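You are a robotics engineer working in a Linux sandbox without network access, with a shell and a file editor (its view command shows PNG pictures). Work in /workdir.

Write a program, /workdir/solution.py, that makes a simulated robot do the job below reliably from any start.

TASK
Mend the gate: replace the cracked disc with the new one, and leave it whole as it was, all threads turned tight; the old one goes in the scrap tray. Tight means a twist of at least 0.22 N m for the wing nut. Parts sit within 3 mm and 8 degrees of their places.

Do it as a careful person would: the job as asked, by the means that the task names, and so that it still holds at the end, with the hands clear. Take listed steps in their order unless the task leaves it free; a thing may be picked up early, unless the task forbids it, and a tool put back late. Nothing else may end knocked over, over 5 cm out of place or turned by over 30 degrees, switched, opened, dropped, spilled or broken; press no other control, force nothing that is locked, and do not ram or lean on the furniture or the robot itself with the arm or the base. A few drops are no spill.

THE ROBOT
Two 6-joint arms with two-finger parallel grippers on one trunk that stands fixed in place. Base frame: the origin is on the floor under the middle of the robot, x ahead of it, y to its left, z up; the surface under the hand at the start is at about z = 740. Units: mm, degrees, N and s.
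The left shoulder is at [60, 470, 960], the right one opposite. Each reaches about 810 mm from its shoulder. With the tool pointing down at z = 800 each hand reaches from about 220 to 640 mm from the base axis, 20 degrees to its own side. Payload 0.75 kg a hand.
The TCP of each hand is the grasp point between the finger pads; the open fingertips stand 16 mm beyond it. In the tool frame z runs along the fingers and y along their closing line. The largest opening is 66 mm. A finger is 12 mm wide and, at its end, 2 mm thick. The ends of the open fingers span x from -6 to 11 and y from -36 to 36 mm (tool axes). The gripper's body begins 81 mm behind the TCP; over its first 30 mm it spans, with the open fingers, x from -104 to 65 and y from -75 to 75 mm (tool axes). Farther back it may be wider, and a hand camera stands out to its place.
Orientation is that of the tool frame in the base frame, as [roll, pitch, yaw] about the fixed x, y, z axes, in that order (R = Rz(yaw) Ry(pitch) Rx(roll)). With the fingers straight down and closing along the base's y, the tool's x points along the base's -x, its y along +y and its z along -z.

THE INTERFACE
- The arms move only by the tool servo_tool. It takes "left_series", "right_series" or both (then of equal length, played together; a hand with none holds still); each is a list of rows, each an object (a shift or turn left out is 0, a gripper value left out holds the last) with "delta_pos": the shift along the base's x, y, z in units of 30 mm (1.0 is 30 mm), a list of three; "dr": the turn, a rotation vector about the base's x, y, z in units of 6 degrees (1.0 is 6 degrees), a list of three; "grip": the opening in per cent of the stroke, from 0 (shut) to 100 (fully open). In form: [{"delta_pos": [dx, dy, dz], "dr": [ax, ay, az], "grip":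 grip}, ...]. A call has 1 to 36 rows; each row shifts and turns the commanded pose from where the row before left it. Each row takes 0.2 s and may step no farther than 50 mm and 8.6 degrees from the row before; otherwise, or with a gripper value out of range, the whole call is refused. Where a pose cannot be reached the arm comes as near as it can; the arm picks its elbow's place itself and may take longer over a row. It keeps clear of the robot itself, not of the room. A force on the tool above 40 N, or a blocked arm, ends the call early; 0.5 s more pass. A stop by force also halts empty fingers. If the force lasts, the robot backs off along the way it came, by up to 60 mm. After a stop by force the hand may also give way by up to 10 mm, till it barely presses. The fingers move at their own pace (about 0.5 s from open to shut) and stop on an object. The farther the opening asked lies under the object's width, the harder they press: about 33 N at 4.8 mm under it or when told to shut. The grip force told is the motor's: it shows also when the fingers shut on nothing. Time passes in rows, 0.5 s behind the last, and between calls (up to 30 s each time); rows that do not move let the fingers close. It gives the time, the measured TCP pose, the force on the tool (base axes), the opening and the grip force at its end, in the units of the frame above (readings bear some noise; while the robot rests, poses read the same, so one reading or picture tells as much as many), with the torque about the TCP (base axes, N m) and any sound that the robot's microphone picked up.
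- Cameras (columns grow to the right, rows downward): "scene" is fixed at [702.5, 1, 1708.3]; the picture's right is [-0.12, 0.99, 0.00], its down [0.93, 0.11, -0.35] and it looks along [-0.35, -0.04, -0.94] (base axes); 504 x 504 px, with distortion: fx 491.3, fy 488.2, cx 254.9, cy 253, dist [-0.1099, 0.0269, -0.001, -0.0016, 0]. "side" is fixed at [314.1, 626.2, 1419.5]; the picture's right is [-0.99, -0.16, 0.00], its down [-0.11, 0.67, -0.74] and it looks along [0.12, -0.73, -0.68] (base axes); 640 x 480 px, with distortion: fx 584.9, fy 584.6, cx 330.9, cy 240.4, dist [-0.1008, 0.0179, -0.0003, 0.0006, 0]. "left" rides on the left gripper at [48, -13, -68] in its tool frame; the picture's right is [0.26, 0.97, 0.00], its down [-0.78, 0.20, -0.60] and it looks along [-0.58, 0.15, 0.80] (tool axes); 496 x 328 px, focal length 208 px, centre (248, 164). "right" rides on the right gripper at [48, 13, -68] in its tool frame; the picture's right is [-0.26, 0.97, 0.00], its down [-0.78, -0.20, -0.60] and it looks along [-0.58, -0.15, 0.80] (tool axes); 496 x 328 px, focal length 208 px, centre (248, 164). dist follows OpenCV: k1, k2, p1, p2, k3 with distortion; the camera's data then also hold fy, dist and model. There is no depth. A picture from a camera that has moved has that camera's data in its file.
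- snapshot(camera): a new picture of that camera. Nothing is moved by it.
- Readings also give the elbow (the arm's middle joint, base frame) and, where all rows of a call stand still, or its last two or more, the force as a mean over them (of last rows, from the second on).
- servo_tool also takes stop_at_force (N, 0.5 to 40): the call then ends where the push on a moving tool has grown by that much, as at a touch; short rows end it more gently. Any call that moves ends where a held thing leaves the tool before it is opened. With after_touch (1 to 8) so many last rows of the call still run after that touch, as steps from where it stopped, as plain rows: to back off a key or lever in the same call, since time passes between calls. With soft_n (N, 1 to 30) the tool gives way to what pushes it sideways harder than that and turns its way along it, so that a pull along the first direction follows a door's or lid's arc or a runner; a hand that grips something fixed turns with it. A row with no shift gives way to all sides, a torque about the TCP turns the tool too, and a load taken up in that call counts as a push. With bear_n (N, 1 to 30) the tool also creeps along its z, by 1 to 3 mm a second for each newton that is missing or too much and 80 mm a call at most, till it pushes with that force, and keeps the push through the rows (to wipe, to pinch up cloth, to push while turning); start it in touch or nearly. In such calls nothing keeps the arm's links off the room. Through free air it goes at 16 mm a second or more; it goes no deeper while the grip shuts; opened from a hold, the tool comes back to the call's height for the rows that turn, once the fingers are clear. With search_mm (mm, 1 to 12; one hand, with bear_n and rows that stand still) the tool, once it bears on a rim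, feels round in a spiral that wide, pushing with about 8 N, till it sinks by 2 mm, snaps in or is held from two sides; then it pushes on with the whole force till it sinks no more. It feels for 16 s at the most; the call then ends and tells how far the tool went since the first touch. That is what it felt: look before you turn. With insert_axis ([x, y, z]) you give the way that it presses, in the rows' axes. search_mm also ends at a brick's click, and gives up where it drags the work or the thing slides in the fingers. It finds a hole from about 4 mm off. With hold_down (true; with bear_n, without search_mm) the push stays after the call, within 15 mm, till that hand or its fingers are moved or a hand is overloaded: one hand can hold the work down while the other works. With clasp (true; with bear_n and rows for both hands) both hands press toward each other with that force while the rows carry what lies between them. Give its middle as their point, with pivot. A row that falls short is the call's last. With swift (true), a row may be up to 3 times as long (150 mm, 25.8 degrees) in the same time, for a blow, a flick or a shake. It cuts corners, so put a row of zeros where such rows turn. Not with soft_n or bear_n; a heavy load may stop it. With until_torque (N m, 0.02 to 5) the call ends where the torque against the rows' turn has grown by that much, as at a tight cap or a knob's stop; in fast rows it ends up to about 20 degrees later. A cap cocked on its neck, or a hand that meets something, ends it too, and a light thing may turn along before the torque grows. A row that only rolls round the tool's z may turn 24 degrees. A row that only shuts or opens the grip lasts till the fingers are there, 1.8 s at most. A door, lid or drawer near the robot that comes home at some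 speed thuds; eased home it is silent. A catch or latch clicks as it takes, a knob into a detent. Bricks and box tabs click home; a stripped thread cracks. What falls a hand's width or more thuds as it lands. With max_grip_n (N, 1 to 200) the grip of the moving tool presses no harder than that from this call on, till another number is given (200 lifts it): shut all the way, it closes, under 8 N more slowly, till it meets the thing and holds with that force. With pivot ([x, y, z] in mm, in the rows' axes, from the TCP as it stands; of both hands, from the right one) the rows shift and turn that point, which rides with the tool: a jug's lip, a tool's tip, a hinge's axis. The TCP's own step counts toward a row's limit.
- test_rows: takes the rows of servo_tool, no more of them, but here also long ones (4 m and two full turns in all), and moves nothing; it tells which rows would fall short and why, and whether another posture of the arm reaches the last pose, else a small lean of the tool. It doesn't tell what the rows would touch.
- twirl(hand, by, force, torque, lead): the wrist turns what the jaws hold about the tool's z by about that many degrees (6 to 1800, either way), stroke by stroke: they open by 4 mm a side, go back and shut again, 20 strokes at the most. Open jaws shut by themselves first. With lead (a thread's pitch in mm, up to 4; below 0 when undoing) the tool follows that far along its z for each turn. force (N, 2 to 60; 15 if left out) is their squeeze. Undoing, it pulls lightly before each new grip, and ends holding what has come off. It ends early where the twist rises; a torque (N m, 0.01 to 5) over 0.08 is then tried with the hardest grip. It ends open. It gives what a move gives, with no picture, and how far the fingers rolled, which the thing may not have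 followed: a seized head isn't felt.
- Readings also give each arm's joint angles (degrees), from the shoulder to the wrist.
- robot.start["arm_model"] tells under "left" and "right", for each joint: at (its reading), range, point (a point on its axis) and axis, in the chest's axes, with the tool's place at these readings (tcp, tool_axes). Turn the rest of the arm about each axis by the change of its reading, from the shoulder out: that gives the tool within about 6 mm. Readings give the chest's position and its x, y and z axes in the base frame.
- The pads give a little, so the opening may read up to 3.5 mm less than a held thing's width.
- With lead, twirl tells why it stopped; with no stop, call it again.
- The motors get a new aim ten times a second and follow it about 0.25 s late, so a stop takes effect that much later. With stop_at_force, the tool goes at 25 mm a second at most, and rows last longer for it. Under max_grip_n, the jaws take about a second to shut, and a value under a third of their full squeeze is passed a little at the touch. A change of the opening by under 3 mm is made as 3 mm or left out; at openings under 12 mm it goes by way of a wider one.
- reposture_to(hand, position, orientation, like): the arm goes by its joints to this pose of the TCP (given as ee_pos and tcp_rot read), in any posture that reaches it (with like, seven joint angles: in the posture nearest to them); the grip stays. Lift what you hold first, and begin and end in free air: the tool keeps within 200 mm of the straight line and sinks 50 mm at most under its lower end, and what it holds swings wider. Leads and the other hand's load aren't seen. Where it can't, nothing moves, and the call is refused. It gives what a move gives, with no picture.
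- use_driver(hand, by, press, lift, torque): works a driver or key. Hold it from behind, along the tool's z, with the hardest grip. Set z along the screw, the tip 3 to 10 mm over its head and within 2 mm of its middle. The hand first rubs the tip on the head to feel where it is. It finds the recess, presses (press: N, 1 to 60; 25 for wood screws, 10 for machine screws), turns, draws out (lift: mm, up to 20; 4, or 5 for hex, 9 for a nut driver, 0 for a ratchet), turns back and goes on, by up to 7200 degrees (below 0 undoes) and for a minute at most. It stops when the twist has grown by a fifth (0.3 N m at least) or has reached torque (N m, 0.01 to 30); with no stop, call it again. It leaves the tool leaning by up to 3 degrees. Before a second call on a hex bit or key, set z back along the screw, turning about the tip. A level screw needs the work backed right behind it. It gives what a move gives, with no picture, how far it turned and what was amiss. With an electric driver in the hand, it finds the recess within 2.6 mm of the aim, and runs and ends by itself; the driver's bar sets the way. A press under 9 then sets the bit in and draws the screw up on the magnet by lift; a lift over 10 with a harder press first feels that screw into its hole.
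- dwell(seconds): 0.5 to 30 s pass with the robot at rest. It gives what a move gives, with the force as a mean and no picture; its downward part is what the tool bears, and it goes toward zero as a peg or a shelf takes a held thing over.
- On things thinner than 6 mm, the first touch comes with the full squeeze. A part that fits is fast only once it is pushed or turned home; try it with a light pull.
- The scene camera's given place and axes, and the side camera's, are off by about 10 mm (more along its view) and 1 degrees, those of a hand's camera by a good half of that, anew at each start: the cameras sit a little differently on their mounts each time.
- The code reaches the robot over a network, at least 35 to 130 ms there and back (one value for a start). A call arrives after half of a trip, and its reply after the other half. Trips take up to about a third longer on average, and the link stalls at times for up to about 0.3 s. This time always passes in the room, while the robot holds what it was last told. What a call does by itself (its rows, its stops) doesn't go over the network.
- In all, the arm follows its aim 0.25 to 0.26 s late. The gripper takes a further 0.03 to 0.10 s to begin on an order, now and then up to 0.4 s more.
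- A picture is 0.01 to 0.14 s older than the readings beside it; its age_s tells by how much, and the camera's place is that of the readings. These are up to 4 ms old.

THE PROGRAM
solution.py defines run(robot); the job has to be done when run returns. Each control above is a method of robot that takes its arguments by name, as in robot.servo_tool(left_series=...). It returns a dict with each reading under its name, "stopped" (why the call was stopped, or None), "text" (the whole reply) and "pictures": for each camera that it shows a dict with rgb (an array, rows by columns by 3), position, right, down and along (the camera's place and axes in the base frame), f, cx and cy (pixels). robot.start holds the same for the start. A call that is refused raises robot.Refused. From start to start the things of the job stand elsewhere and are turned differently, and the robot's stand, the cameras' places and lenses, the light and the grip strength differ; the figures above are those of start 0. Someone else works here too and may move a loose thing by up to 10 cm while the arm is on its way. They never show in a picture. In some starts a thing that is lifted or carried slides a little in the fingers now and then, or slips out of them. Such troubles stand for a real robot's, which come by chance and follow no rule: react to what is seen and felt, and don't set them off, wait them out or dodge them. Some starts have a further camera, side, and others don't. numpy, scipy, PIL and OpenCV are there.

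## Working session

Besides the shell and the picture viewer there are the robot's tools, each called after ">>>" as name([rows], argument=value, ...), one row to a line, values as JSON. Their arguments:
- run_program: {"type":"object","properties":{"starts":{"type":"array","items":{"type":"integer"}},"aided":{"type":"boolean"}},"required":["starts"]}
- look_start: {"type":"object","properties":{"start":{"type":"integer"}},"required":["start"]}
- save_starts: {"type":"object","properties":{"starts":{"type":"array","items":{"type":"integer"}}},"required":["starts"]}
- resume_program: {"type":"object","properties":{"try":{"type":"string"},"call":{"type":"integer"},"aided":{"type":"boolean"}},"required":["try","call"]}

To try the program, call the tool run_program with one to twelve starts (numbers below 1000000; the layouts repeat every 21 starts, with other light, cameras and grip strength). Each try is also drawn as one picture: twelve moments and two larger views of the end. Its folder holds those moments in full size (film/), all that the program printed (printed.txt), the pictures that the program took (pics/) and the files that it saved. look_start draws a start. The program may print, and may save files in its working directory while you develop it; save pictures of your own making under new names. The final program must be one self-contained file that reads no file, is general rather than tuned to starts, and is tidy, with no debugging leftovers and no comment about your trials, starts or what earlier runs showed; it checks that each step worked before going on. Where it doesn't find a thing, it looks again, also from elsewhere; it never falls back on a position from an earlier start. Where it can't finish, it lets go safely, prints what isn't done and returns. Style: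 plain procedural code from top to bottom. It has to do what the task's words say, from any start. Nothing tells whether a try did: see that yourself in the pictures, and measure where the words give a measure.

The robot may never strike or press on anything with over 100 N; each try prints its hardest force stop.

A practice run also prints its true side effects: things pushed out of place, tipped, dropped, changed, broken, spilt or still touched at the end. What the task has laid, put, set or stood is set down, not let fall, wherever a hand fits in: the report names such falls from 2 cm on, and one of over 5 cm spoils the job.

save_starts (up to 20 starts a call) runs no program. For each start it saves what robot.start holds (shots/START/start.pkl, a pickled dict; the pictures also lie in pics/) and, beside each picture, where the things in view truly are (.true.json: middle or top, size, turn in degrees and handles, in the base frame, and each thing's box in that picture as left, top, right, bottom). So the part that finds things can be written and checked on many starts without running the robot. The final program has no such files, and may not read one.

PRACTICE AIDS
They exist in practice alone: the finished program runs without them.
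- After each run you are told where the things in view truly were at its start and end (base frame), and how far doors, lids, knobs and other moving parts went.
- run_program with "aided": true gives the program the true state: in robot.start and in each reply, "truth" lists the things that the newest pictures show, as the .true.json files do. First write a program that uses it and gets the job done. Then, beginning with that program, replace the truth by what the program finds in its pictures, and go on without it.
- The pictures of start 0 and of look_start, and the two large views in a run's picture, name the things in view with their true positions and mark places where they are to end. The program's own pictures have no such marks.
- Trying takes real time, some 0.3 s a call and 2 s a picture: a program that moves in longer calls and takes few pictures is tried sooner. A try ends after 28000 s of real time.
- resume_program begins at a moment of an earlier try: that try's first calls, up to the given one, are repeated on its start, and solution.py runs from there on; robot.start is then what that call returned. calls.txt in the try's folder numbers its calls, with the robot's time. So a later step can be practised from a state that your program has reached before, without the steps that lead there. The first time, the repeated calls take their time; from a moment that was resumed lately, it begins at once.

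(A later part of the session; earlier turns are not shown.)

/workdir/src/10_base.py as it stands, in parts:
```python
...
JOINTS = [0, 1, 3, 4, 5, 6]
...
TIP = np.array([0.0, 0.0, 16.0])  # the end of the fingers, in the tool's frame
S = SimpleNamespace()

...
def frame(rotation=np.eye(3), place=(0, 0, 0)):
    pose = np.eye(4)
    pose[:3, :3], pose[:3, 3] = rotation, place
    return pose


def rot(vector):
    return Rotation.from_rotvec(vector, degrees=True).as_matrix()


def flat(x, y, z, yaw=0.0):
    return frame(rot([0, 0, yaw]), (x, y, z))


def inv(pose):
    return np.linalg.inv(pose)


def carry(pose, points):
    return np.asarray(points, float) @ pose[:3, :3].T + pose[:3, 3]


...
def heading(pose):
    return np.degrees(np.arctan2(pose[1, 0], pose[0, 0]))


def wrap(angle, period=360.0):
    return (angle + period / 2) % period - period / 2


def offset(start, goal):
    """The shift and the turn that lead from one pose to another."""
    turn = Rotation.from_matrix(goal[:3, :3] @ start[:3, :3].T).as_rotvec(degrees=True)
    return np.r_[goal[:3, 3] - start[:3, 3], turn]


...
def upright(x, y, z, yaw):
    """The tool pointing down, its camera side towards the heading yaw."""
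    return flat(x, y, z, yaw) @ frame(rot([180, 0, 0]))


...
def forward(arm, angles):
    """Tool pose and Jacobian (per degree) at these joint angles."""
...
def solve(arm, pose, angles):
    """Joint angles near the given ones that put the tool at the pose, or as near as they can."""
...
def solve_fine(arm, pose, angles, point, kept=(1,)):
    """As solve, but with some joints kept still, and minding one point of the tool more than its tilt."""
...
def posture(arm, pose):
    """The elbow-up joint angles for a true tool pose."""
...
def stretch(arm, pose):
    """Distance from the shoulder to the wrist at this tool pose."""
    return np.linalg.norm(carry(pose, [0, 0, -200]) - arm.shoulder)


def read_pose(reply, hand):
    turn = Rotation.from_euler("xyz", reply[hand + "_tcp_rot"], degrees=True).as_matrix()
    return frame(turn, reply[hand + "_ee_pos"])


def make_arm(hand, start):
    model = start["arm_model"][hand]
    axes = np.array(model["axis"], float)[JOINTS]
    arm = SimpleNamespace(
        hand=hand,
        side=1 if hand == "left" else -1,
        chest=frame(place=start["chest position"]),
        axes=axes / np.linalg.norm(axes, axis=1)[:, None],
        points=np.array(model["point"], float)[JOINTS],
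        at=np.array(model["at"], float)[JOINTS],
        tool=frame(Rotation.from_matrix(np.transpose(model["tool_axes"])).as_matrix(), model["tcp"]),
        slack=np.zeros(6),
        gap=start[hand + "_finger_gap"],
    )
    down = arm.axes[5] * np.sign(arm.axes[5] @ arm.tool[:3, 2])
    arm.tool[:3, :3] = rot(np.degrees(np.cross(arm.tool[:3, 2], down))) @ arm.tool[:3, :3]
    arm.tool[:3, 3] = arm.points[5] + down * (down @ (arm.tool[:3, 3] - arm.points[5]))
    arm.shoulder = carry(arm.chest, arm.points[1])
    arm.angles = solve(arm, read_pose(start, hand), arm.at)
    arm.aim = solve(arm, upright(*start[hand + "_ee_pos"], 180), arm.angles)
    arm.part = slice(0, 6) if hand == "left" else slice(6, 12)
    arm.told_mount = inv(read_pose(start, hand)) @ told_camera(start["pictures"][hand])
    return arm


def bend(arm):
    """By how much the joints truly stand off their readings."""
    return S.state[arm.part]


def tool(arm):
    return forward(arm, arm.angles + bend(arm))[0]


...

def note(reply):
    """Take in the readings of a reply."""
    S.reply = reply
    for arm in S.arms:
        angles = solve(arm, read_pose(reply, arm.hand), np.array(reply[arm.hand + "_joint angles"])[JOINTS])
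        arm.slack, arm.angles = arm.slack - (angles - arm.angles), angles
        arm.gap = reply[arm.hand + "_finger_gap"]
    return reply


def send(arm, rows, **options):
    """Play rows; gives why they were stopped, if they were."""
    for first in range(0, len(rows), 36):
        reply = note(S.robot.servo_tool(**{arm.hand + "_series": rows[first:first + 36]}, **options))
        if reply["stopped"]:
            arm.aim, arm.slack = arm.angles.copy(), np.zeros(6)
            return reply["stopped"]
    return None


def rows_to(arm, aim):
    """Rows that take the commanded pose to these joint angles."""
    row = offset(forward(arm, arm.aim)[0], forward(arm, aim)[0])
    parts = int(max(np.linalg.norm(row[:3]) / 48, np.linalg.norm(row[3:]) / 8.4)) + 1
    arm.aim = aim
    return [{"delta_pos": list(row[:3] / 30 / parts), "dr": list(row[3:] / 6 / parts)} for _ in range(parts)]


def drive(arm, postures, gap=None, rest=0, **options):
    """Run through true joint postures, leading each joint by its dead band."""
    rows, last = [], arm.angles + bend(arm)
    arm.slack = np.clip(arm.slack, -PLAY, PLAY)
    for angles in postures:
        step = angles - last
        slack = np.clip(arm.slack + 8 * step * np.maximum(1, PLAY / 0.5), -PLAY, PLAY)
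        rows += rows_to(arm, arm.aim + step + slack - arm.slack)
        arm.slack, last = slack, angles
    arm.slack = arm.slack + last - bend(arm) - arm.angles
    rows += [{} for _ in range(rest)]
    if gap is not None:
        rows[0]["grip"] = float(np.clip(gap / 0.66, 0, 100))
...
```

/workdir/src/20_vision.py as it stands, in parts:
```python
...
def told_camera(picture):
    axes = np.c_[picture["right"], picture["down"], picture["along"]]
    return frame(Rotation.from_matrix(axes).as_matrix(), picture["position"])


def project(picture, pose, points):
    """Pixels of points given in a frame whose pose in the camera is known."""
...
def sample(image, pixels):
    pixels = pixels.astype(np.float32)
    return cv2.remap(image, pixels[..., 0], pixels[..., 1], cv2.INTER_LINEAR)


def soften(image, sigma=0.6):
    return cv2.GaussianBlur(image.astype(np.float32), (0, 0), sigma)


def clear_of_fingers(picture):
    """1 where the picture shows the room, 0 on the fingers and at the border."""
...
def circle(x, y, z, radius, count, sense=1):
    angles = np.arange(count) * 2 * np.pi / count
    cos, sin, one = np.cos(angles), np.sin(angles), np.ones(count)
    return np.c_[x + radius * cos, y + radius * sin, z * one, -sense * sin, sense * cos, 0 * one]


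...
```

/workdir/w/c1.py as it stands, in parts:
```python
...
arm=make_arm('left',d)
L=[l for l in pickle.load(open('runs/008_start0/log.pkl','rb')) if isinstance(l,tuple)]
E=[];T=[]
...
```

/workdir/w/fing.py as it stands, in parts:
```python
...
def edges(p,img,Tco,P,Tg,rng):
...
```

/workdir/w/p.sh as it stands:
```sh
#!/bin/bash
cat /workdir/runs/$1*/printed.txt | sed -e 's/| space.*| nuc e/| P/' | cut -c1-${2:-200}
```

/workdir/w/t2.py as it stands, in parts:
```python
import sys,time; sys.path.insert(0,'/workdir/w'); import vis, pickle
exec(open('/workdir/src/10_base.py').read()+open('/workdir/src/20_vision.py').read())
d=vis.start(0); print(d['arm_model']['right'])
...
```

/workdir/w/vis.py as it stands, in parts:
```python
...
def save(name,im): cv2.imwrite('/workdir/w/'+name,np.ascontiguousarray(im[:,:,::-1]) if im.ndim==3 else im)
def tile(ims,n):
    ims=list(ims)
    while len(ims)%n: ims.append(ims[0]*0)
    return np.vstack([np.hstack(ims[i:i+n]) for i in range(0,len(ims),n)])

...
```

```bash
cd /workdir && python - <<'E'
s=open('src/10_base.py').read()
a=s.index('PLAY = '); b=s.index('TABLE_Z')
s=s[:a]+'''SAG = np.array([0.0, -1.46, -0.35, 0.0, 0.0, 0.0])  # of each joint, the shoulder's at 500 mm reach
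PLAY = np.array([0.12, 1.2, 0.48, 0.13, 0.24, 0.15])  # half the dead band, likewise
STIFFNESS = np.array([1.5, 3.0, 2.5, 0.3, 0.6, 0.3])  # N m per degree
'''+s[b:]
s=s.replace("        slack=np.zeros(6),\n","")
s=s.replace("    arm.aim = solve(arm, upright(*start[hand + \"_ee_pos\"], 180), arm.angles)\n","    arm.aim = arm.angles.copy()\n")
s=s.replace("    arm.told_mount = inv(read_pose(start, hand)) @ told_camera(start[\"pictures\"][hand])\n","")
a=s.index('def note(reply)')
s=s[:a]+'''def note(reply):
    """Take in the readings of a reply."""
    S.reply = reply
    for arm in S.arms:
        arm.angles = solve(arm, read_pose(reply, arm.hand), np.array(reply[arm.hand + "_joint angles"])[JOINTS])
        arm.gap = reply[arm.hand + "_finger_gap"]
    return reply


def send(arm, rows, **options):
    """Play rows; gives why they were stopped, if they were."""
    for first in range(0, len(rows), 36):
        reply = note(S.robot.servo_tool(**{arm.hand + "_series": rows[first:first + 36]}, **options))
        if reply["stopped"]:
            arm.aim = arm.angles.copy()
            return reply["stopped"]
    return None


def rows_to(arm, aim):
    """Rows that take the commanded pose to these joint angles."""
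    row = offset(forward(arm, arm.aim)[0], forward(arm, aim)[0])
    parts = int(max(np.linalg.norm(row[:3]) / 48, np.linalg.norm(row[3:]) / 8.4)) + 1
    arm.aim = aim
    return [{"delta_pos": list(row[:3] / 30 / parts), "dr": list(row[3:] / 6 / parts)} for _ in range(parts)]


def aim_for(arm, angles, lead):
    """The aim that holds a true posture; lead, -1 to 1 for each joint, is its place in the dead band."""
    load = np.ones(6)
    load[1] = np.hypot(*(carry(forward(arm, angles)[0], WRIST) - arm.shoulder)[:2]) / 500
    return angles - bend(arm) + (SAG + lead * PLAY) * load


def lead_now(arm):
    middle = aim_for(arm, joints(arm), 0)
    return (arm.aim - middle) / (aim_for(arm, joints(arm), 1) - middle)


def drive(arm, postures, gap=None, insist=1.0, **options):
    """Run through true postures, leading each joint by its dead band, or by more if it has stuck."""
    rows, last, lead = [], joints(arm), np.clip(lead_now(arm), -insist, insist)
    for angles in postures:
        push = 12 * (angles - last) / np.minimum(PLAY * 2, 0.6)
        ahead = np.clip(lead + push, np.minimum(lead, -1), np.maximum(lead, 1))
        if not rows and abs(ahead[1] - lead[1]) > 0.7:
            rows += rows_to(arm, aim_for(arm, last, ahead))
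        rows += rows_to(arm, aim_for(arm, angles, ahead))
        last, lead = angles, ahead
    if gap is not None:
        rows[0]["grip"] = gap / 0.66
    return send(arm, rows, **options)


def relax(arm):
    """Aim the shoulder at the middle of its dead band, where it does not creep."""
    lead = np.clip(lead_now(arm), -1, 1) * [1, 0, 1, 1, 1, 1]
    send(arm, rows_to(arm, aim_for(arm, joints(arm), lead)))


def swing_to(arm, goal):
    """Go by the joints to a pose in free air; this also tells the commanded pose anew."""
    aim = aim_for(arm, posture(arm, goal), 0)
    pose = forward(arm, aim)[0]
    note(S.robot.reposture_to(hand=arm.hand, position=list(pose[:3, 3]), like=list(np.insert(aim, 2, 0.0)),
                              orientation=list(Rotation.from_matrix(pose[:3, :3]).as_euler("xyz", degrees=True))))
    arm.aim = aim


def move(arm, goal, pace=30.0, **options):
    """Take the fingertips along a straight line to a true pose, pace mm a row."""
    first, final = joints(arm), posture(arm, goal)
    start, end = carry(tool(arm), TIP), carry(goal, TIP)
    count = int(max(np.linalg.norm(end - start) / pace, np.abs(final - first)[5] / 8,
                    np.linalg.norm(offset(tool(arm), goal)[3:]) / 8)) + 1
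    postures = []
    for share in np.arange(1, count + 1) / count:
        between = first + share * (final - first)
        pose = forward(arm, between)[0]
        pose[:3, 3] += start + share * (end - start) - carry(pose, TIP)
        postures.append(solve(arm, pose, between))
    return drive(arm, postures + postures[-1:], **options)


def glide(arm, goal, point=TIP, pace=4.0, level=0.0, tilt=2.0, **options):
    """Take a point of the tool along a straight line to where the goal has it.

    The stiff shoulder is spared where that leaves the tool within tilt; a height within level is let be."""
    angles, start = joints(arm), tool(arm)
    shift, turn = carry(goal, point) - carry(start, point), offset(start, goal)[3:]
    for kept in ((1, 2), (1,), ())[int(abs(shift[2]) >= level):]:
        reached = forward(arm, solve_fine(arm, goal, angles, point, kept))[0]
        if np.linalg.norm(offset(reached, goal)[3:]) < tilt:
            break
    count = int(max(np.linalg.norm(shift) / pace, np.linalg.norm(turn) / 8)) + 1
    postures = []
    for share in np.arange(1, count + 1) / count:
        pose = frame(rot(share * turn) @ start[:3, :3])
        pose[:3, 3] = carry(start, point) + share * shift - carry(pose, point)
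        angles = solve_fine(arm, pose, angles, point, kept)
        postures.append(angles)
    stopped = drive(arm, postures + postures[-1:] * (not kept), **options)
    if not kept:
        relax(arm)
    S.kept = kept
    return stopped


def settle(arm, goal, point=TIP, within=0.7, level=2.0, tries=12):
    """Glide until the point is at its place: sideways within so many mm, in height within level."""
    for attempt in range(tries):
        miss = carry(goal, point) - carry(tool(arm), point)
        ease = 1 + attempt / tries
        S.tries = attempt
        if np.hypot(*miss[:2]) < within * ease and abs(miss[2]) < level * ease:
            return True
        glide(arm, goal, point, level=level, insist=2.0 if attempt else 1.0)
    return False


def press(arm, force):
    """Aim the joints so that the tool pushes straight down with about this force."""
    extra = np.degrees(forward(arm, joints(arm))[1][2]) * -force / 1000 / STIFFNESS
    step = (aim_for(arm, joints(arm), np.clip(8 * extra / PLAY, -1, 1)) + extra - arm.aim) / 4
    return send(arm, sum((rows_to(arm, arm.aim + step) for _ in range(4)), []))


def roll(arm, by, pace=23.0, **options):
    """Turn the hand about its own axis, anticlockwise seen from above."""
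    count = int(abs(by) / pace) + 1
    axis = -forward(arm, arm.aim)[0][:3, 2]
    arm.aim = arm.aim + np.eye(6)[5] * by * arm.side
    return send(arm, [{"dr": list(axis * by / count / 6)}] * count, **options)


def grip(arm, gap, **options):
    return send(arm, [{"grip": gap / 0.66}], **options)
'''
s=s.replace('''def tool(arm):
    return forward(arm, arm.angles + bend(arm))[0]
''','''def joints(arm):
    return arm.angles + bend(arm)


def tool(arm):
    return forward(arm, joints(arm))[0]
''')
s=s.replace("carry(pose, [0, 0, -200])","carry(pose, WRIST)").replace("S = SimpleNamespace()","WRIST = np.array([0.0, 0.0, -200.0])\nS = SimpleNamespace()")
open('src/10_base.py','w').write(s)
s=open('src/20_vision.py').read().replace("arm.angles + bend(arm)","joints(arm)")
open('src/20_vision.py','w').write(s)
E
cat > src/30_parts.py <<'E'


# ---------------------------------------------------------------- the loose parts in pictures

# A shape is an array of rows: a point on an edge, the edge's direction, the normals of the two
# faces that meet there, and 1 if the edge shows only where it is the outline of a round wall.

def tube(x, y, bottom, top, radius, count, hole=False):
    rows = []
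    for angle in np.arange(count) * 360 / count:
        out, along, up = rot([0, 0, angle]).T
        place, wall = np.array([x, y, 0]) + radius * out, -out if hole else out
        rows.append([*(place + top * up), *along, *up, *wall, 0])
        if not hole:
            rows.append([*(place + bottom * up), *along, *wall, *wall, 0])
            faces = [*rot([0, 0, 180 / count]) @ out, *rot([0, 0, -180 / count]) @ out]
            rows += [[*(place + z * up), *up, *faces, 1] for z in np.arange(bottom + 2, top - 1.5, 2)]
    return np.array(rows)


def block(pose, size, spacing=2.0):
    rows = []
    for shift in range(3):
        (way, first, second), (length, a, b) = np.roll(pose[:3, :3].T, shift, 0), np.roll(size, shift)
        count = max(1, round(length / spacing) - 1)
        for u, v in ((1, 1), (1, -1), (-1, 1), (-1, -1)):
            for run in length * ((np.arange(count) + 1) / (count + 1) - 0.5):
                place = pose[:3, 3] + run * way + u * a / 2 * first + v * b / 2 * second
                rows.append([*place, *way, *(u * first), *(v * second), 0])
    return np.array(rows)


def disc_shape(radius=41.0, hole=3.5, tab=(28.0, 18.0, 11.0, 15.0), gate=(-24.0, 12.0), vent=1.5):
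    vents = [tube(x, y, 0, 3, vent, 4, True) for x in (-6, 0, 6) for y in (18, 24, 30)]
    return np.vstack([tube(0, 0, 0, 3, radius, 72), tube(0, 0, 0, 3, hole, 12, True), tube(gate[0], 0, 0, 3, gate[1], 36, True),
                      block(flat(tab[0], 0, 3 + tab[3] / 2), tab[1:], 3.0)] + vents)


def spacer_shape(radius=9.0, hole=3.6, height=16.0):
    return np.vstack([tube(0, 0, 0, height, radius, 32), tube(0, 0, 0, height, hole, 16, True)])


def nut_shape(radius=7.0, hole=3.2, height=10.0, wing=(11.0, 12.0, 45.0, 14.0, 3.5, 8.0)):
    one = frame(rot([0, -wing[2], 0]), (wing[0], 0, wing[1]))
    wings = np.vstack([block(flat(0, 0, 0, yaw) @ one, wing[3:], 1.5) for yaw in (0, 180)])
    wings = wings[(np.abs(wings[:, 0]) > radius) | (wings[:, 2] > height)]
    return np.vstack([tube(0, 0, 0, height, radius, 28), tube(0, 0, 0, height, hole, 20, True), wings])


def edge_field(picture):
    """How strongly and in which direction edges run at each pixel, as a vector of twice their angle."""
    if "field" not in picture:
        image = soften(16 * np.sqrt(picture["rgb"] + 4.0), 0.7)
        dx, dy = cv2.Scharr(image, -1, 1, 0) / 32, cv2.Scharr(image, -1, 0, 1) / 32
        xx, yy, xy = (dx * dx).mean(2), (dy * dy).mean(2), (dx * dy).mean(2)
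        scale = soften(xx + yy, 2) + 2 * np.median(xx + yy) + 0.5
        picture["field"] = np.dstack([(xx - yy) / scale, 2 * xy / scale])
    return picture["field"]


def edge_support(picture, field, poses, shape):
    """For each pose in the camera: the support of each of the shape's edge points, and whether it shows."""
    turns = poses[:, :3, :3].transpose(0, 2, 1)
    seen, ways = shape[:, :3] @ turns + poses[:, None, :3, 3], shape[:, 3:6] @ turns
    eyes = -(turns @ poses[:, :3, 3:])[..., 0]
    first, second = (eyes @ shape[:, k:k + 3].T > (shape[:, :3] * shape[:, k:k + 3]).sum(1) for k in (6, 9))
    pixels = project(picture, np.eye(4), seen)
    u, v = (ways[..., k] * seen[..., 2] - ways[..., 2] * seen[..., k] for k in (0, 1))
    values = sample(field, pixels)
    support = (values[..., 0] * (v * v - u * u) - values[..., 1] * 2 * u * v) / (u * u + v * v + 1e-9)
    shows = (first | second) & ~(first & second & (shape[:, 12] > 0)) & (sample(picture["clear"], pixels) > 0.5)
    return support * shows, shows


def fit_shape(picture, pose, shape, reach, count=2500):
    """Find a shape near a pose in the camera; reach is how far each part of the pose may be off.

    Gives the pose and the mean support of its edges."""
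    random, reach = np.random.default_rng(0), np.array(reach, float)
    size, pixel = np.abs(shape[:, :3]).max(), pose[2, 3] / picture["f"]
    grain = np.r_[np.full(3, pixel), np.full(3, np.degrees(pixel / size))]
    steps = random.uniform(-1, 1, (2 * count, 6)) * reach
    for blur, spread, keep in ((2.5, 2.5, 120), (1.5, 1.2, 40), (0.8, 0.6, 12), (0, 0.3, 6), (0, 0.15, 3), (0, 0, 1)):
        field = soften(edge_field(picture), blur) if blur else edge_field(picture)
        poses = np.tile(np.eye(4), (len(steps), 1, 1))
        poses[:, :3, :3], poses[:, :3, 3] = rot(steps[:, 3:] * [1, 1, 0]) @ rot(steps[:, 3:] * [0, 0, 1]), steps[:, :3]
        support, shows = edge_support(picture, field, pose @ poses, shape[::2] if blur > 1 else shape)
        order = np.argsort(-support.sum(1))[:keep]
        best = steps[order]
        steps = best[np.arange(min(count, 150 * keep)) % keep]
        steps[keep:] += random.normal(size=steps[keep:].shape) * np.minimum(spread * grain, reach / 2)
        steps = np.clip(steps, -reach, reach)
    return pose @ poses[order[0]], support[order[0]].sum() / max(shows[order[0]].sum(), 40)
E
cat > w/pv.py <<'E'
import sys,glob,pickle,time; sys.path.insert(0,'/workdir/w'); from vis import save,tile
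exec(''.join(open(f).read() for f in sorted(glob.glob('/workdir/src/[0-9]*.py'))))
np.set_printoptions(precision=2,suppress=True,linewidth=200)
def load(r):
    L=pickle.load(open(glob.glob('/workdir/runs/'+r)[0]+'/log.pkl','rb'))
    for l in L:
        if 'cam' in l and 'clear' not in l['pic']: l['pic']['clear']=clear_of_fingers(l['pic'])
    return L
def overlay(p,pose,shape,half=45,k=4,text='',centre=(0,0,8)):
    sup,sh=edge_support(p,edge_field(p),pose[None],shape); px=project(p,pose,shape[:,:3]); c=project(p,pose,np.array(centre,float))
    M=np.array([[k,0,k*(half-c[0])],[0,k,k*(half-c[1])]],float)
    im=cv2.warpAffine(p['rgb'],M,(int(2*half*k),int(2*half*k)),flags=cv2.INTER_CUBIC); im=(255*(im/255.)**.7).astype(np.uint8)
    for q,s,v in zip(px,sup[0],sh[0]):
        if v: cv2.circle(im,tuple(int(round(x)) for x in M@np.r_[q,1]),1,(0,255,0) if s>.5 else (255,0,0),-1)
    cv2.putText(im,text,(3,14),0,.45,(255,255,0),1); return im
def pz(P): return np.r_[P[:3,3],heading(P)]
E
cat > w/d1.py <<'E'
from pv import *
L=load('014_start0'); ims=[]
for i in (1,2,13,19,33):
    l=L[i]; p=l['pic']; C=inv(l['cam'])@l['panel']; t=l['truth']['wing nut']; t0=time.time()
    P,q=fit_shape(p,C@flat(0,0,t['foot_top_z'][0]-757),nut_shape(),[3,3,1,0,0,90]); print(i,pz(inv(C)@P),q,wrap(t['yaw']-heading(l['panel']),180),time.time()-t0)
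    ims.append(overlay(p,P,nut_shape(),40,5,'%d %.2f'%(i,q)))
for i in (1,2,13,19,36):
    l=L[i]; p=l['pic']; C=inv(l['cam'])@l['panel']; t0=time.time()
    P,q=fit_shape(p,C,disc_shape(),[4,4,1,0,0,180]); print(i,pz(inv(C)@P),q,time.time()-t0)
    ims.append(overlay(p,P,disc_shape(),80,2.5,'%d %.2f'%(i,q)))
save('m.png',tile(ims,5))
E
cd w && python d1.py
```

```text
1 [-0.29 -0.22 19.82  0.82] 0.9175417981471764 0.609302776991612 0.3524203300476074
2 [-0.35 -0.06 20.    0.23] 0.8483794621135269 0.5481861065270124 0.2825934886932373
13 [ -0.1    0.04  21.35 -71.32] 0.8004300029673487 -69.61066946943936 0.2408452033996582
19 [ -0.26   0.15  23.19 -74.7 ] 0.8578337328402867 -71.9550310378218 0.25433850288391113
33 [  0.22  -0.17  25.03 -75.05] 1.061058706585748 -72.96632727497564 0.2537422180175781
1 [ 0.03 -0.08  0.   -0.21] 1.6051361048727675 0.23658323287963867
2 [ 0.04  0.07  0.08 -0.16] 1.5549454151757434 0.24614548683166504
13 [-0.07 -0.43  0.27  0.13] 1.428532972831615 0.24119281768798828
19 [0.65 0.62 0.21 0.24] 1.465129379358735 0.2604556083679199
36 [ 0.28  0.03  0.   -0.73] 1.2900955100822145 0.24405908584594727
```

View /workdir/w/m.png

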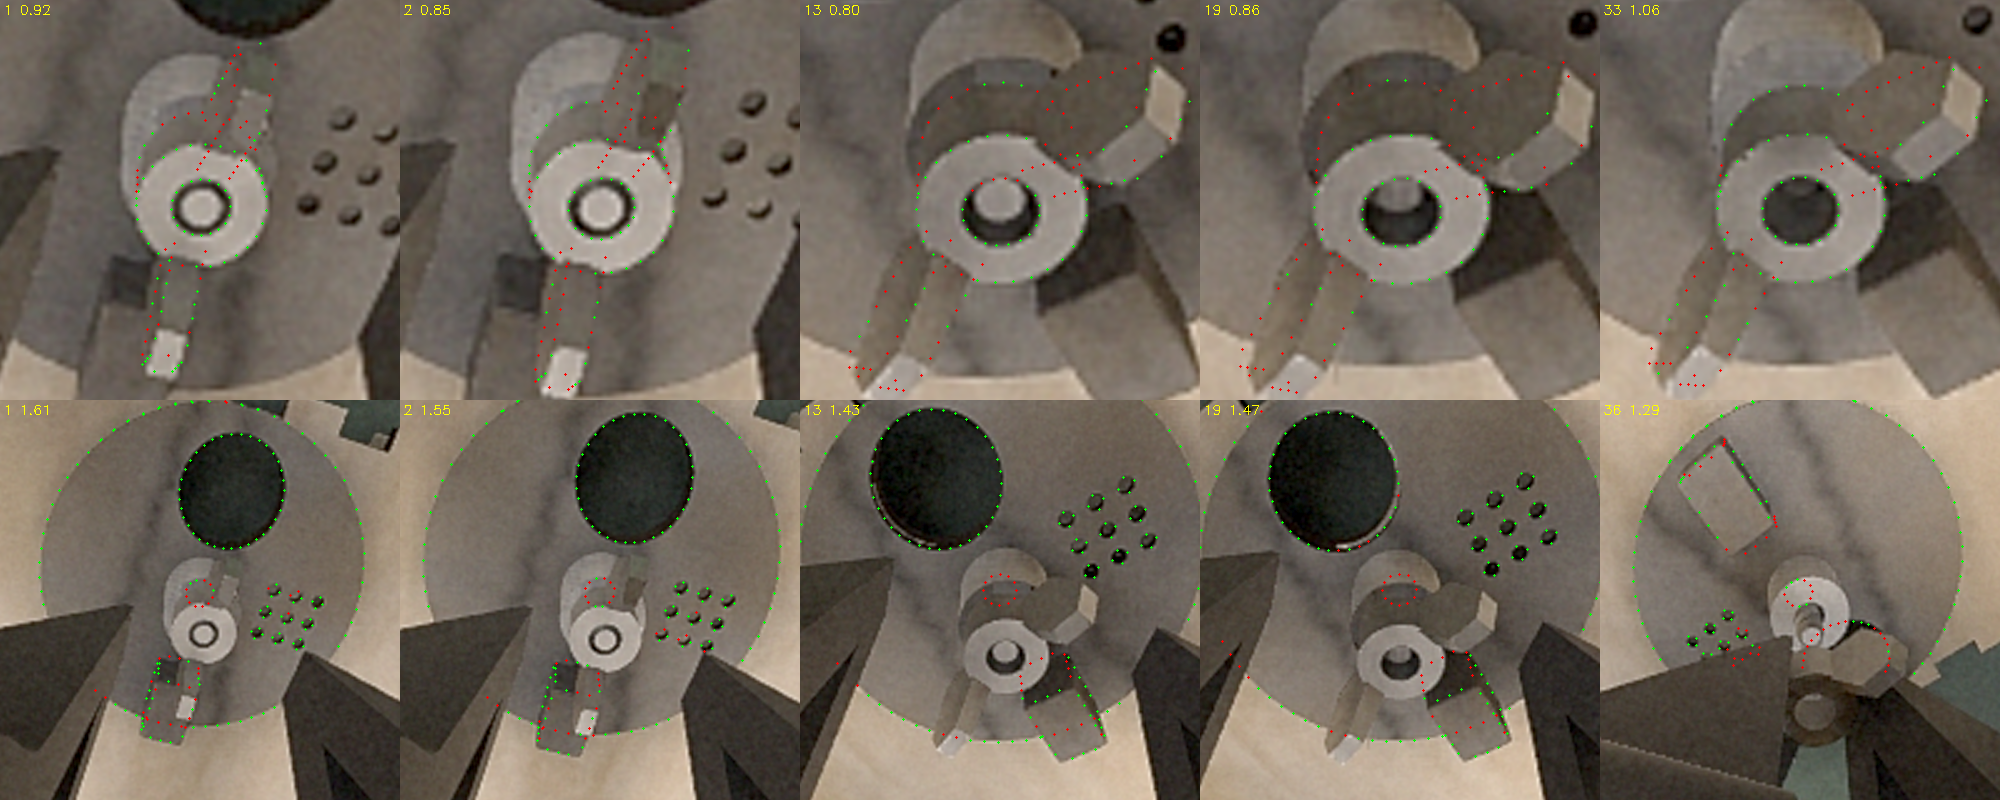

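```bash
cd /workdir; ls; cat mk.sh; cat src/10_base.py
```

```text
mk.sh
pics
runs
shots
solution.py
src
start0
w
#!/bin/bash
cd /workdir; cat src/[0-9]*.py src/x_common.py src/$1.py > solution.py
"""Replace the cracked entrance disc on the hive panel. Lengths are in mm, angles in degrees."""
from types import SimpleNamespace

import cv2
import numpy as np
from scipy.spatial.transform import Rotation

HANDS = ("left", "right")
JOINTS = [0, 1, 3, 4, 5, 6]
SAG = np.array([0.0, -1.46, -0.35, 0.0, 0.0, 0.0])  # of each joint, the shoulder's at 500 mm reach
PLAY = np.array([0.12, 1.2, 0.48, 0.13, 0.24, 0.15])  # half the dead band, likewise
STIFFNESS = np.array([1.5, 3.0, 2.5, 0.3, 0.6, 0.3])  # N m per degree
TABLE_Z = 740.0
PANEL_RISE = 17.0
TIP = np.array([0.0, 0.0, 16.0])  # the end of the fingers, in the tool's frame
WRIST = np.array([0.0, 0.0, -200.0])
S = SimpleNamespace()


class Trouble(Exception):
    """A step that could not be done."""


# ---------------------------------------------------------------- frames

def frame(rotation=np.eye(3), place=(0, 0, 0)):
    pose = np.eye(4)
    pose[:3, :3], pose[:3, 3] = rotation, place
    return pose


def rot(vector):
    return Rotation.from_rotvec(vector, degrees=True).as_matrix()


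def flat(x, y, z, yaw=0.0):
    return frame(rot([0, 0, yaw]), (x, y, z))


def inv(pose):
    return np.linalg.inv(pose)


def carry(pose, points):
    return np.asarray(points, float) @ pose[:3, :3].T + pose[:3, 3]


def raised(pose, height):
    return flat(0, 0, height) @ pose


def heading(pose):
    return np.degrees(np.arctan2(pose[1, 0], pose[0, 0]))


def wrap(angle, period=360.0):
    return (angle + period / 2) % period - period / 2


def offset(start, goal):
    """The shift and the turn that lead from one pose to another."""
    turn = Rotation.from_matrix(goal[:3, :3] @ start[:3, :3].T).as_rotvec(degrees=True)
    return np.r_[goal[:3, 3] - start[:3, 3], turn]


def nudge(step):
    return frame(rot(step[3:6]), step[:3])


def upright(x, y, z, yaw):
    """The tool pointing down, its camera side towards the heading yaw."""
    return flat(x, y, z, yaw) @ frame(rot([180, 0, 0]))


# ---------------------------------------------------------------- arm model

def forward(arm, angles):
    """Tool pose and Jacobian (per degree) at these joint angles."""
    pose, axes, points = arm.chest, [], []
    for axis, point, turn, angle in zip(arm.axes, arm.points, arm.axes * (angles - arm.at)[:, None], angles):
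        axes.append(pose[:3, :3] @ axis)
        points.append(carry(pose, point))
        spin = cv2.Rodrigues(np.radians(turn))[0]
        pose = pose @ frame(spin, point - spin @ point)
    pose = pose @ arm.tool
    return pose, np.vstack([np.radians(np.cross(axes, pose[:3, 3] - points)).T, np.transpose(axes)])


def solve(arm, pose, angles):
    """Joint angles near the given ones that put the tool at the pose, or as near as they can."""
    for _ in range(40):
        here, jacobian = forward(arm, angles)
        miss = offset(here, pose)
        if np.abs(miss).max() < 0.003:
            break
        step = np.linalg.solve(jacobian.T @ jacobian + 0.003 * np.eye(6), jacobian.T @ miss)
        angles = angles + step * min(1, 25 / np.abs(step).max())
        angles[2] = max(angles[2], 3.0)
    return angles


def solve_fine(arm, pose, angles, point, kept=(1,)):
    """As solve, but with some joints kept still, and minding one point of the tool more than its tilt."""
    weights = np.array([1, 1, 0.02 if 2 in kept else 1, 0.15, 0.15, 0.15])
    for _ in range(5):
        here, jacobian = forward(arm, angles)
        jacobian[:3] += np.cross(np.radians(jacobian[3:].T), here[:3, :3] @ point).T
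        jacobian[:, kept] = 0
        miss = np.r_[carry(pose, point) - carry(here, point), offset(here, pose)[3:]]
        angles = angles + np.linalg.lstsq(jacobian * weights[:, None], miss * weights, rcond=1e-6)[0]
    return angles


def posture(arm, pose):
    """The elbow-up joint angles for a true tool pose."""
    angles = arm.at.copy()
    angles[5] += wrap(heading(pose) - heading(arm.tool)) * arm.side
    angles = solve(arm, pose, angles)
    angles[5] = wrap(angles[5])
    return angles


def stretch(arm, pose):
    """Distance from the shoulder to the wrist at this tool pose."""
    return np.linalg.norm(carry(pose, WRIST) - arm.shoulder)


def read_pose(reply, hand):
    turn = Rotation.from_euler("xyz", reply[hand + "_tcp_rot"], degrees=True).as_matrix()
    return frame(turn, reply[hand + "_ee_pos"])


def make_arm(hand, start):
    model = start["arm_model"][hand]
    axes = np.array(model["axis"], float)[JOINTS]
    arm = SimpleNamespace(
        hand=hand,
        side=1 if hand == "left" else -1,
        chest=frame(place=start["chest position"]),
        axes=axes / np.linalg.norm(axes, axis=1)[:, None],
        points=np.array(model["point"], float)[JOINTS],
        at=np.array(model["at"], float)[JOINTS],
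        tool=frame(Rotation.from_matrix(np.transpose(model["tool_axes"])).as_matrix(), model["tcp"]),
        gap=start[hand + "_finger_gap"],
    )
    down = arm.axes[5] * np.sign(arm.axes[5] @ arm.tool[:3, 2])
    arm.tool[:3, :3] = rot(np.degrees(np.cross(arm.tool[:3, 2], down))) @ arm.tool[:3, :3]
    arm.tool[:3, 3] = arm.points[5] + down * (down @ (arm.tool[:3, 3] - arm.points[5]))
    arm.shoulder = carry(arm.chest, arm.points[1])
    arm.angles = solve(arm, read_pose(start, hand), arm.at)
    arm.aim = arm.angles.copy()
    arm.part = slice(0, 6) if hand == "left" else slice(6, 12)
    return arm


def bend(arm):
    """By how much the joints truly stand off their readings."""
    return S.state[arm.part]


def joints(arm):
    return arm.angles + bend(arm)


def tool(arm):
    return forward(arm, joints(arm))[0]


def panel():
    """The panel's frame: at the foot of the stud, x towards the row of slots."""
    return flat(S.state[12], S.state[13], TABLE_Z + PANEL_RISE, S.state[14])


# ---------------------------------------------------------------- motion

def note(reply):
    """Take in the readings of a reply."""
    S.reply = reply
    for arm in S.arms:
        arm.angles = solve(arm, read_pose(reply, arm.hand), np.array(reply[arm.hand + "_joint angles"])[JOINTS])
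        arm.gap = reply[arm.hand + "_finger_gap"]
    return reply


def send(arm, rows, **options):
    """Play rows; gives why they were stopped, if they were."""
    for first in range(0, len(rows), 36):
        reply = note(S.robot.servo_tool(**{arm.hand + "_series": rows[first:first + 36]}, **options))
        if reply["stopped"]:
            arm.aim = arm.angles.copy()
            return reply["stopped"]
    return None


def rows_to(arm, aim):
    """Rows that take the commanded pose to these joint angles."""
    row = offset(forward(arm, arm.aim)[0], forward(arm, aim)[0])
    parts = int(max(np.linalg.norm(row[:3]) / 48, np.linalg.norm(row[3:]) / 8.4)) + 1
    arm.aim = aim
    return [{"delta_pos": list(row[:3] / 30 / parts), "dr": list(row[3:] / 6 / parts)} for _ in range(parts)]


def aim_for(arm, angles, lead):
    """The aim that holds a true posture; lead, -1 to 1 for each joint, is its place in the dead band."""
    load = np.ones(6)
    load[1] = np.hypot(*(carry(forward(arm, angles)[0], WRIST) - arm.shoulder)[:2]) / 500
    return angles - bend(arm) + (SAG + lead * PLAY) * load


def lead_now(arm):
    middle = aim_for(arm, joints(arm), 0)
    return (arm.aim - middle) / (aim_for(arm, joints(arm), 1) - middle)


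def drive(arm, postures, gap=None, insist=1.0, **options):
    """Run through true postures, leading each joint by its dead band, or by more if it has stuck."""
    rows, last, lead = [], joints(arm), np.clip(lead_now(arm), -insist, insist)
    for angles in postures:
        push = 12 * (angles - last) / np.minimum(PLAY * 2, 0.6)
        ahead = np.clip(lead + push, np.minimum(lead, -1), np.maximum(lead, 1))
        if not rows and abs(ahead[1] - lead[1]) > 0.7:
            rows += rows_to(arm, aim_for(arm, last, ahead))
        rows += rows_to(arm, aim_for(arm, angles, ahead))
        last, lead = angles, ahead
    if gap is not None:
        rows[0]["grip"] = gap / 0.66
    return send(arm, rows, **options)


def relax(arm):
    """Aim the shoulder at the middle of its dead band, where it does not creep."""
    lead = np.clip(lead_now(arm), -1, 1) * [1, 0, 1, 1, 1, 1]
    send(arm, rows_to(arm, aim_for(arm, joints(arm), lead)))


def swing_to(arm, goal):
    """Go by the joints to a pose in free air; this also tells the commanded pose anew."""
    aim = aim_for(arm, posture(arm, goal), 0)
    pose = forward(arm, aim)[0]
    note(S.robot.reposture_to(hand=arm.hand, position=list(pose[:3, 3]), like=list(np.insert(aim, 2, 0.0)),
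                              orientation=list(Rotation.from_matrix(pose[:3, :3]).as_euler("xyz", degrees=True))))
    arm.aim = aim


def move(arm, goal, pace=30.0, **options):
    """Take the fingertips along a straight line to a true pose, pace mm a row."""
    first, final = joints(arm), posture(arm, goal)
    start, end = carry(tool(arm), TIP), carry(goal, TIP)
    count = int(max(np.linalg.norm(end - start) / pace, np.abs(final - first)[5] / 8,
                    np.linalg.norm(offset(tool(arm), goal)[3:]) / 8)) + 1
    postures = []
    for share in np.arange(1, count + 1) / count:
        between = first + share * (final - first)
        pose = forward(arm, between)[0]
        pose[:3, 3] += start + share * (end - start) - carry(pose, TIP)
        postures.append(solve(arm, pose, between))
    return drive(arm, postures + postures[-1:], **options)


def glide(arm, goal, point=TIP, pace=4.0, level=0.0, tilt=2.0, **options):
    """Take a point of the tool along a straight line to where the goal has it.

    The stiff shoulder is spared where that leaves the tool within tilt; a height within level is let be."""
    angles, start = joints(arm), tool(arm)
    shift, turn = carry(goal, point) - carry(start, point), offset(start, goal)[3:]
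    for kept in ((1, 2), (1,), ())[int(abs(shift[2]) >= level):]:
        reached = forward(arm, solve_fine(arm, goal, angles, point, kept))[0]
        if np.linalg.norm(offset(reached, goal)[3:]) < tilt:
            break
    count = int(max(np.linalg.norm(shift) / pace, np.linalg.norm(turn) / 8)) + 1
    postures = []
    for share in np.arange(1, count + 1) / count:
        pose = frame(rot(share * turn) @ start[:3, :3])
        pose[:3, 3] = carry(start, point) + share * shift - carry(pose, point)
        angles = solve_fine(arm, pose, angles, point, kept)
        postures.append(angles)
    stopped = drive(arm, postures + postures[-1:] * (not kept), **options)
    if not kept:
        relax(arm)
    S.kept = kept
    return stopped


def settle(arm, goal, point=TIP, within=0.7, level=2.0, tries=12):
    """Glide until the point is at its place: sideways within so many mm, in height within level."""
    for attempt in range(tries):
        miss = carry(goal, point) - carry(tool(arm), point)
        ease = 1 + attempt / tries
        S.tries = attempt
        if np.hypot(*miss[:2]) < within * ease and abs(miss[2]) < level * ease:
            return True
        glide(arm, goal, point, level=level, insist=2.0 if attempt else 1.0)
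    return False


def press(arm, force):
    """Aim the joints so that the tool pushes straight down with about this force."""
    extra = np.degrees(forward(arm, joints(arm))[1][2]) * -force / 1000 / STIFFNESS
    step = (aim_for(arm, joints(arm), np.clip(8 * extra / PLAY, -1, 1)) + extra - arm.aim) / 4
    return send(arm, sum((rows_to(arm, arm.aim + step) for _ in range(4)), []))


def roll(arm, by, pace=23.0, **options):
    """Turn the hand about its own axis, anticlockwise seen from above."""
    count = int(abs(by) / pace) + 1
    axis = -forward(arm, arm.aim)[0][:3, 2]
    arm.aim = arm.aim + np.eye(6)[5] * by * arm.side
    return send(arm, [{"dr": list(axis * by / count / 6)}] * count, **options)


def grip(arm, gap, **options):
    return send(arm, [{"grip": gap / 0.66}], **options)
```

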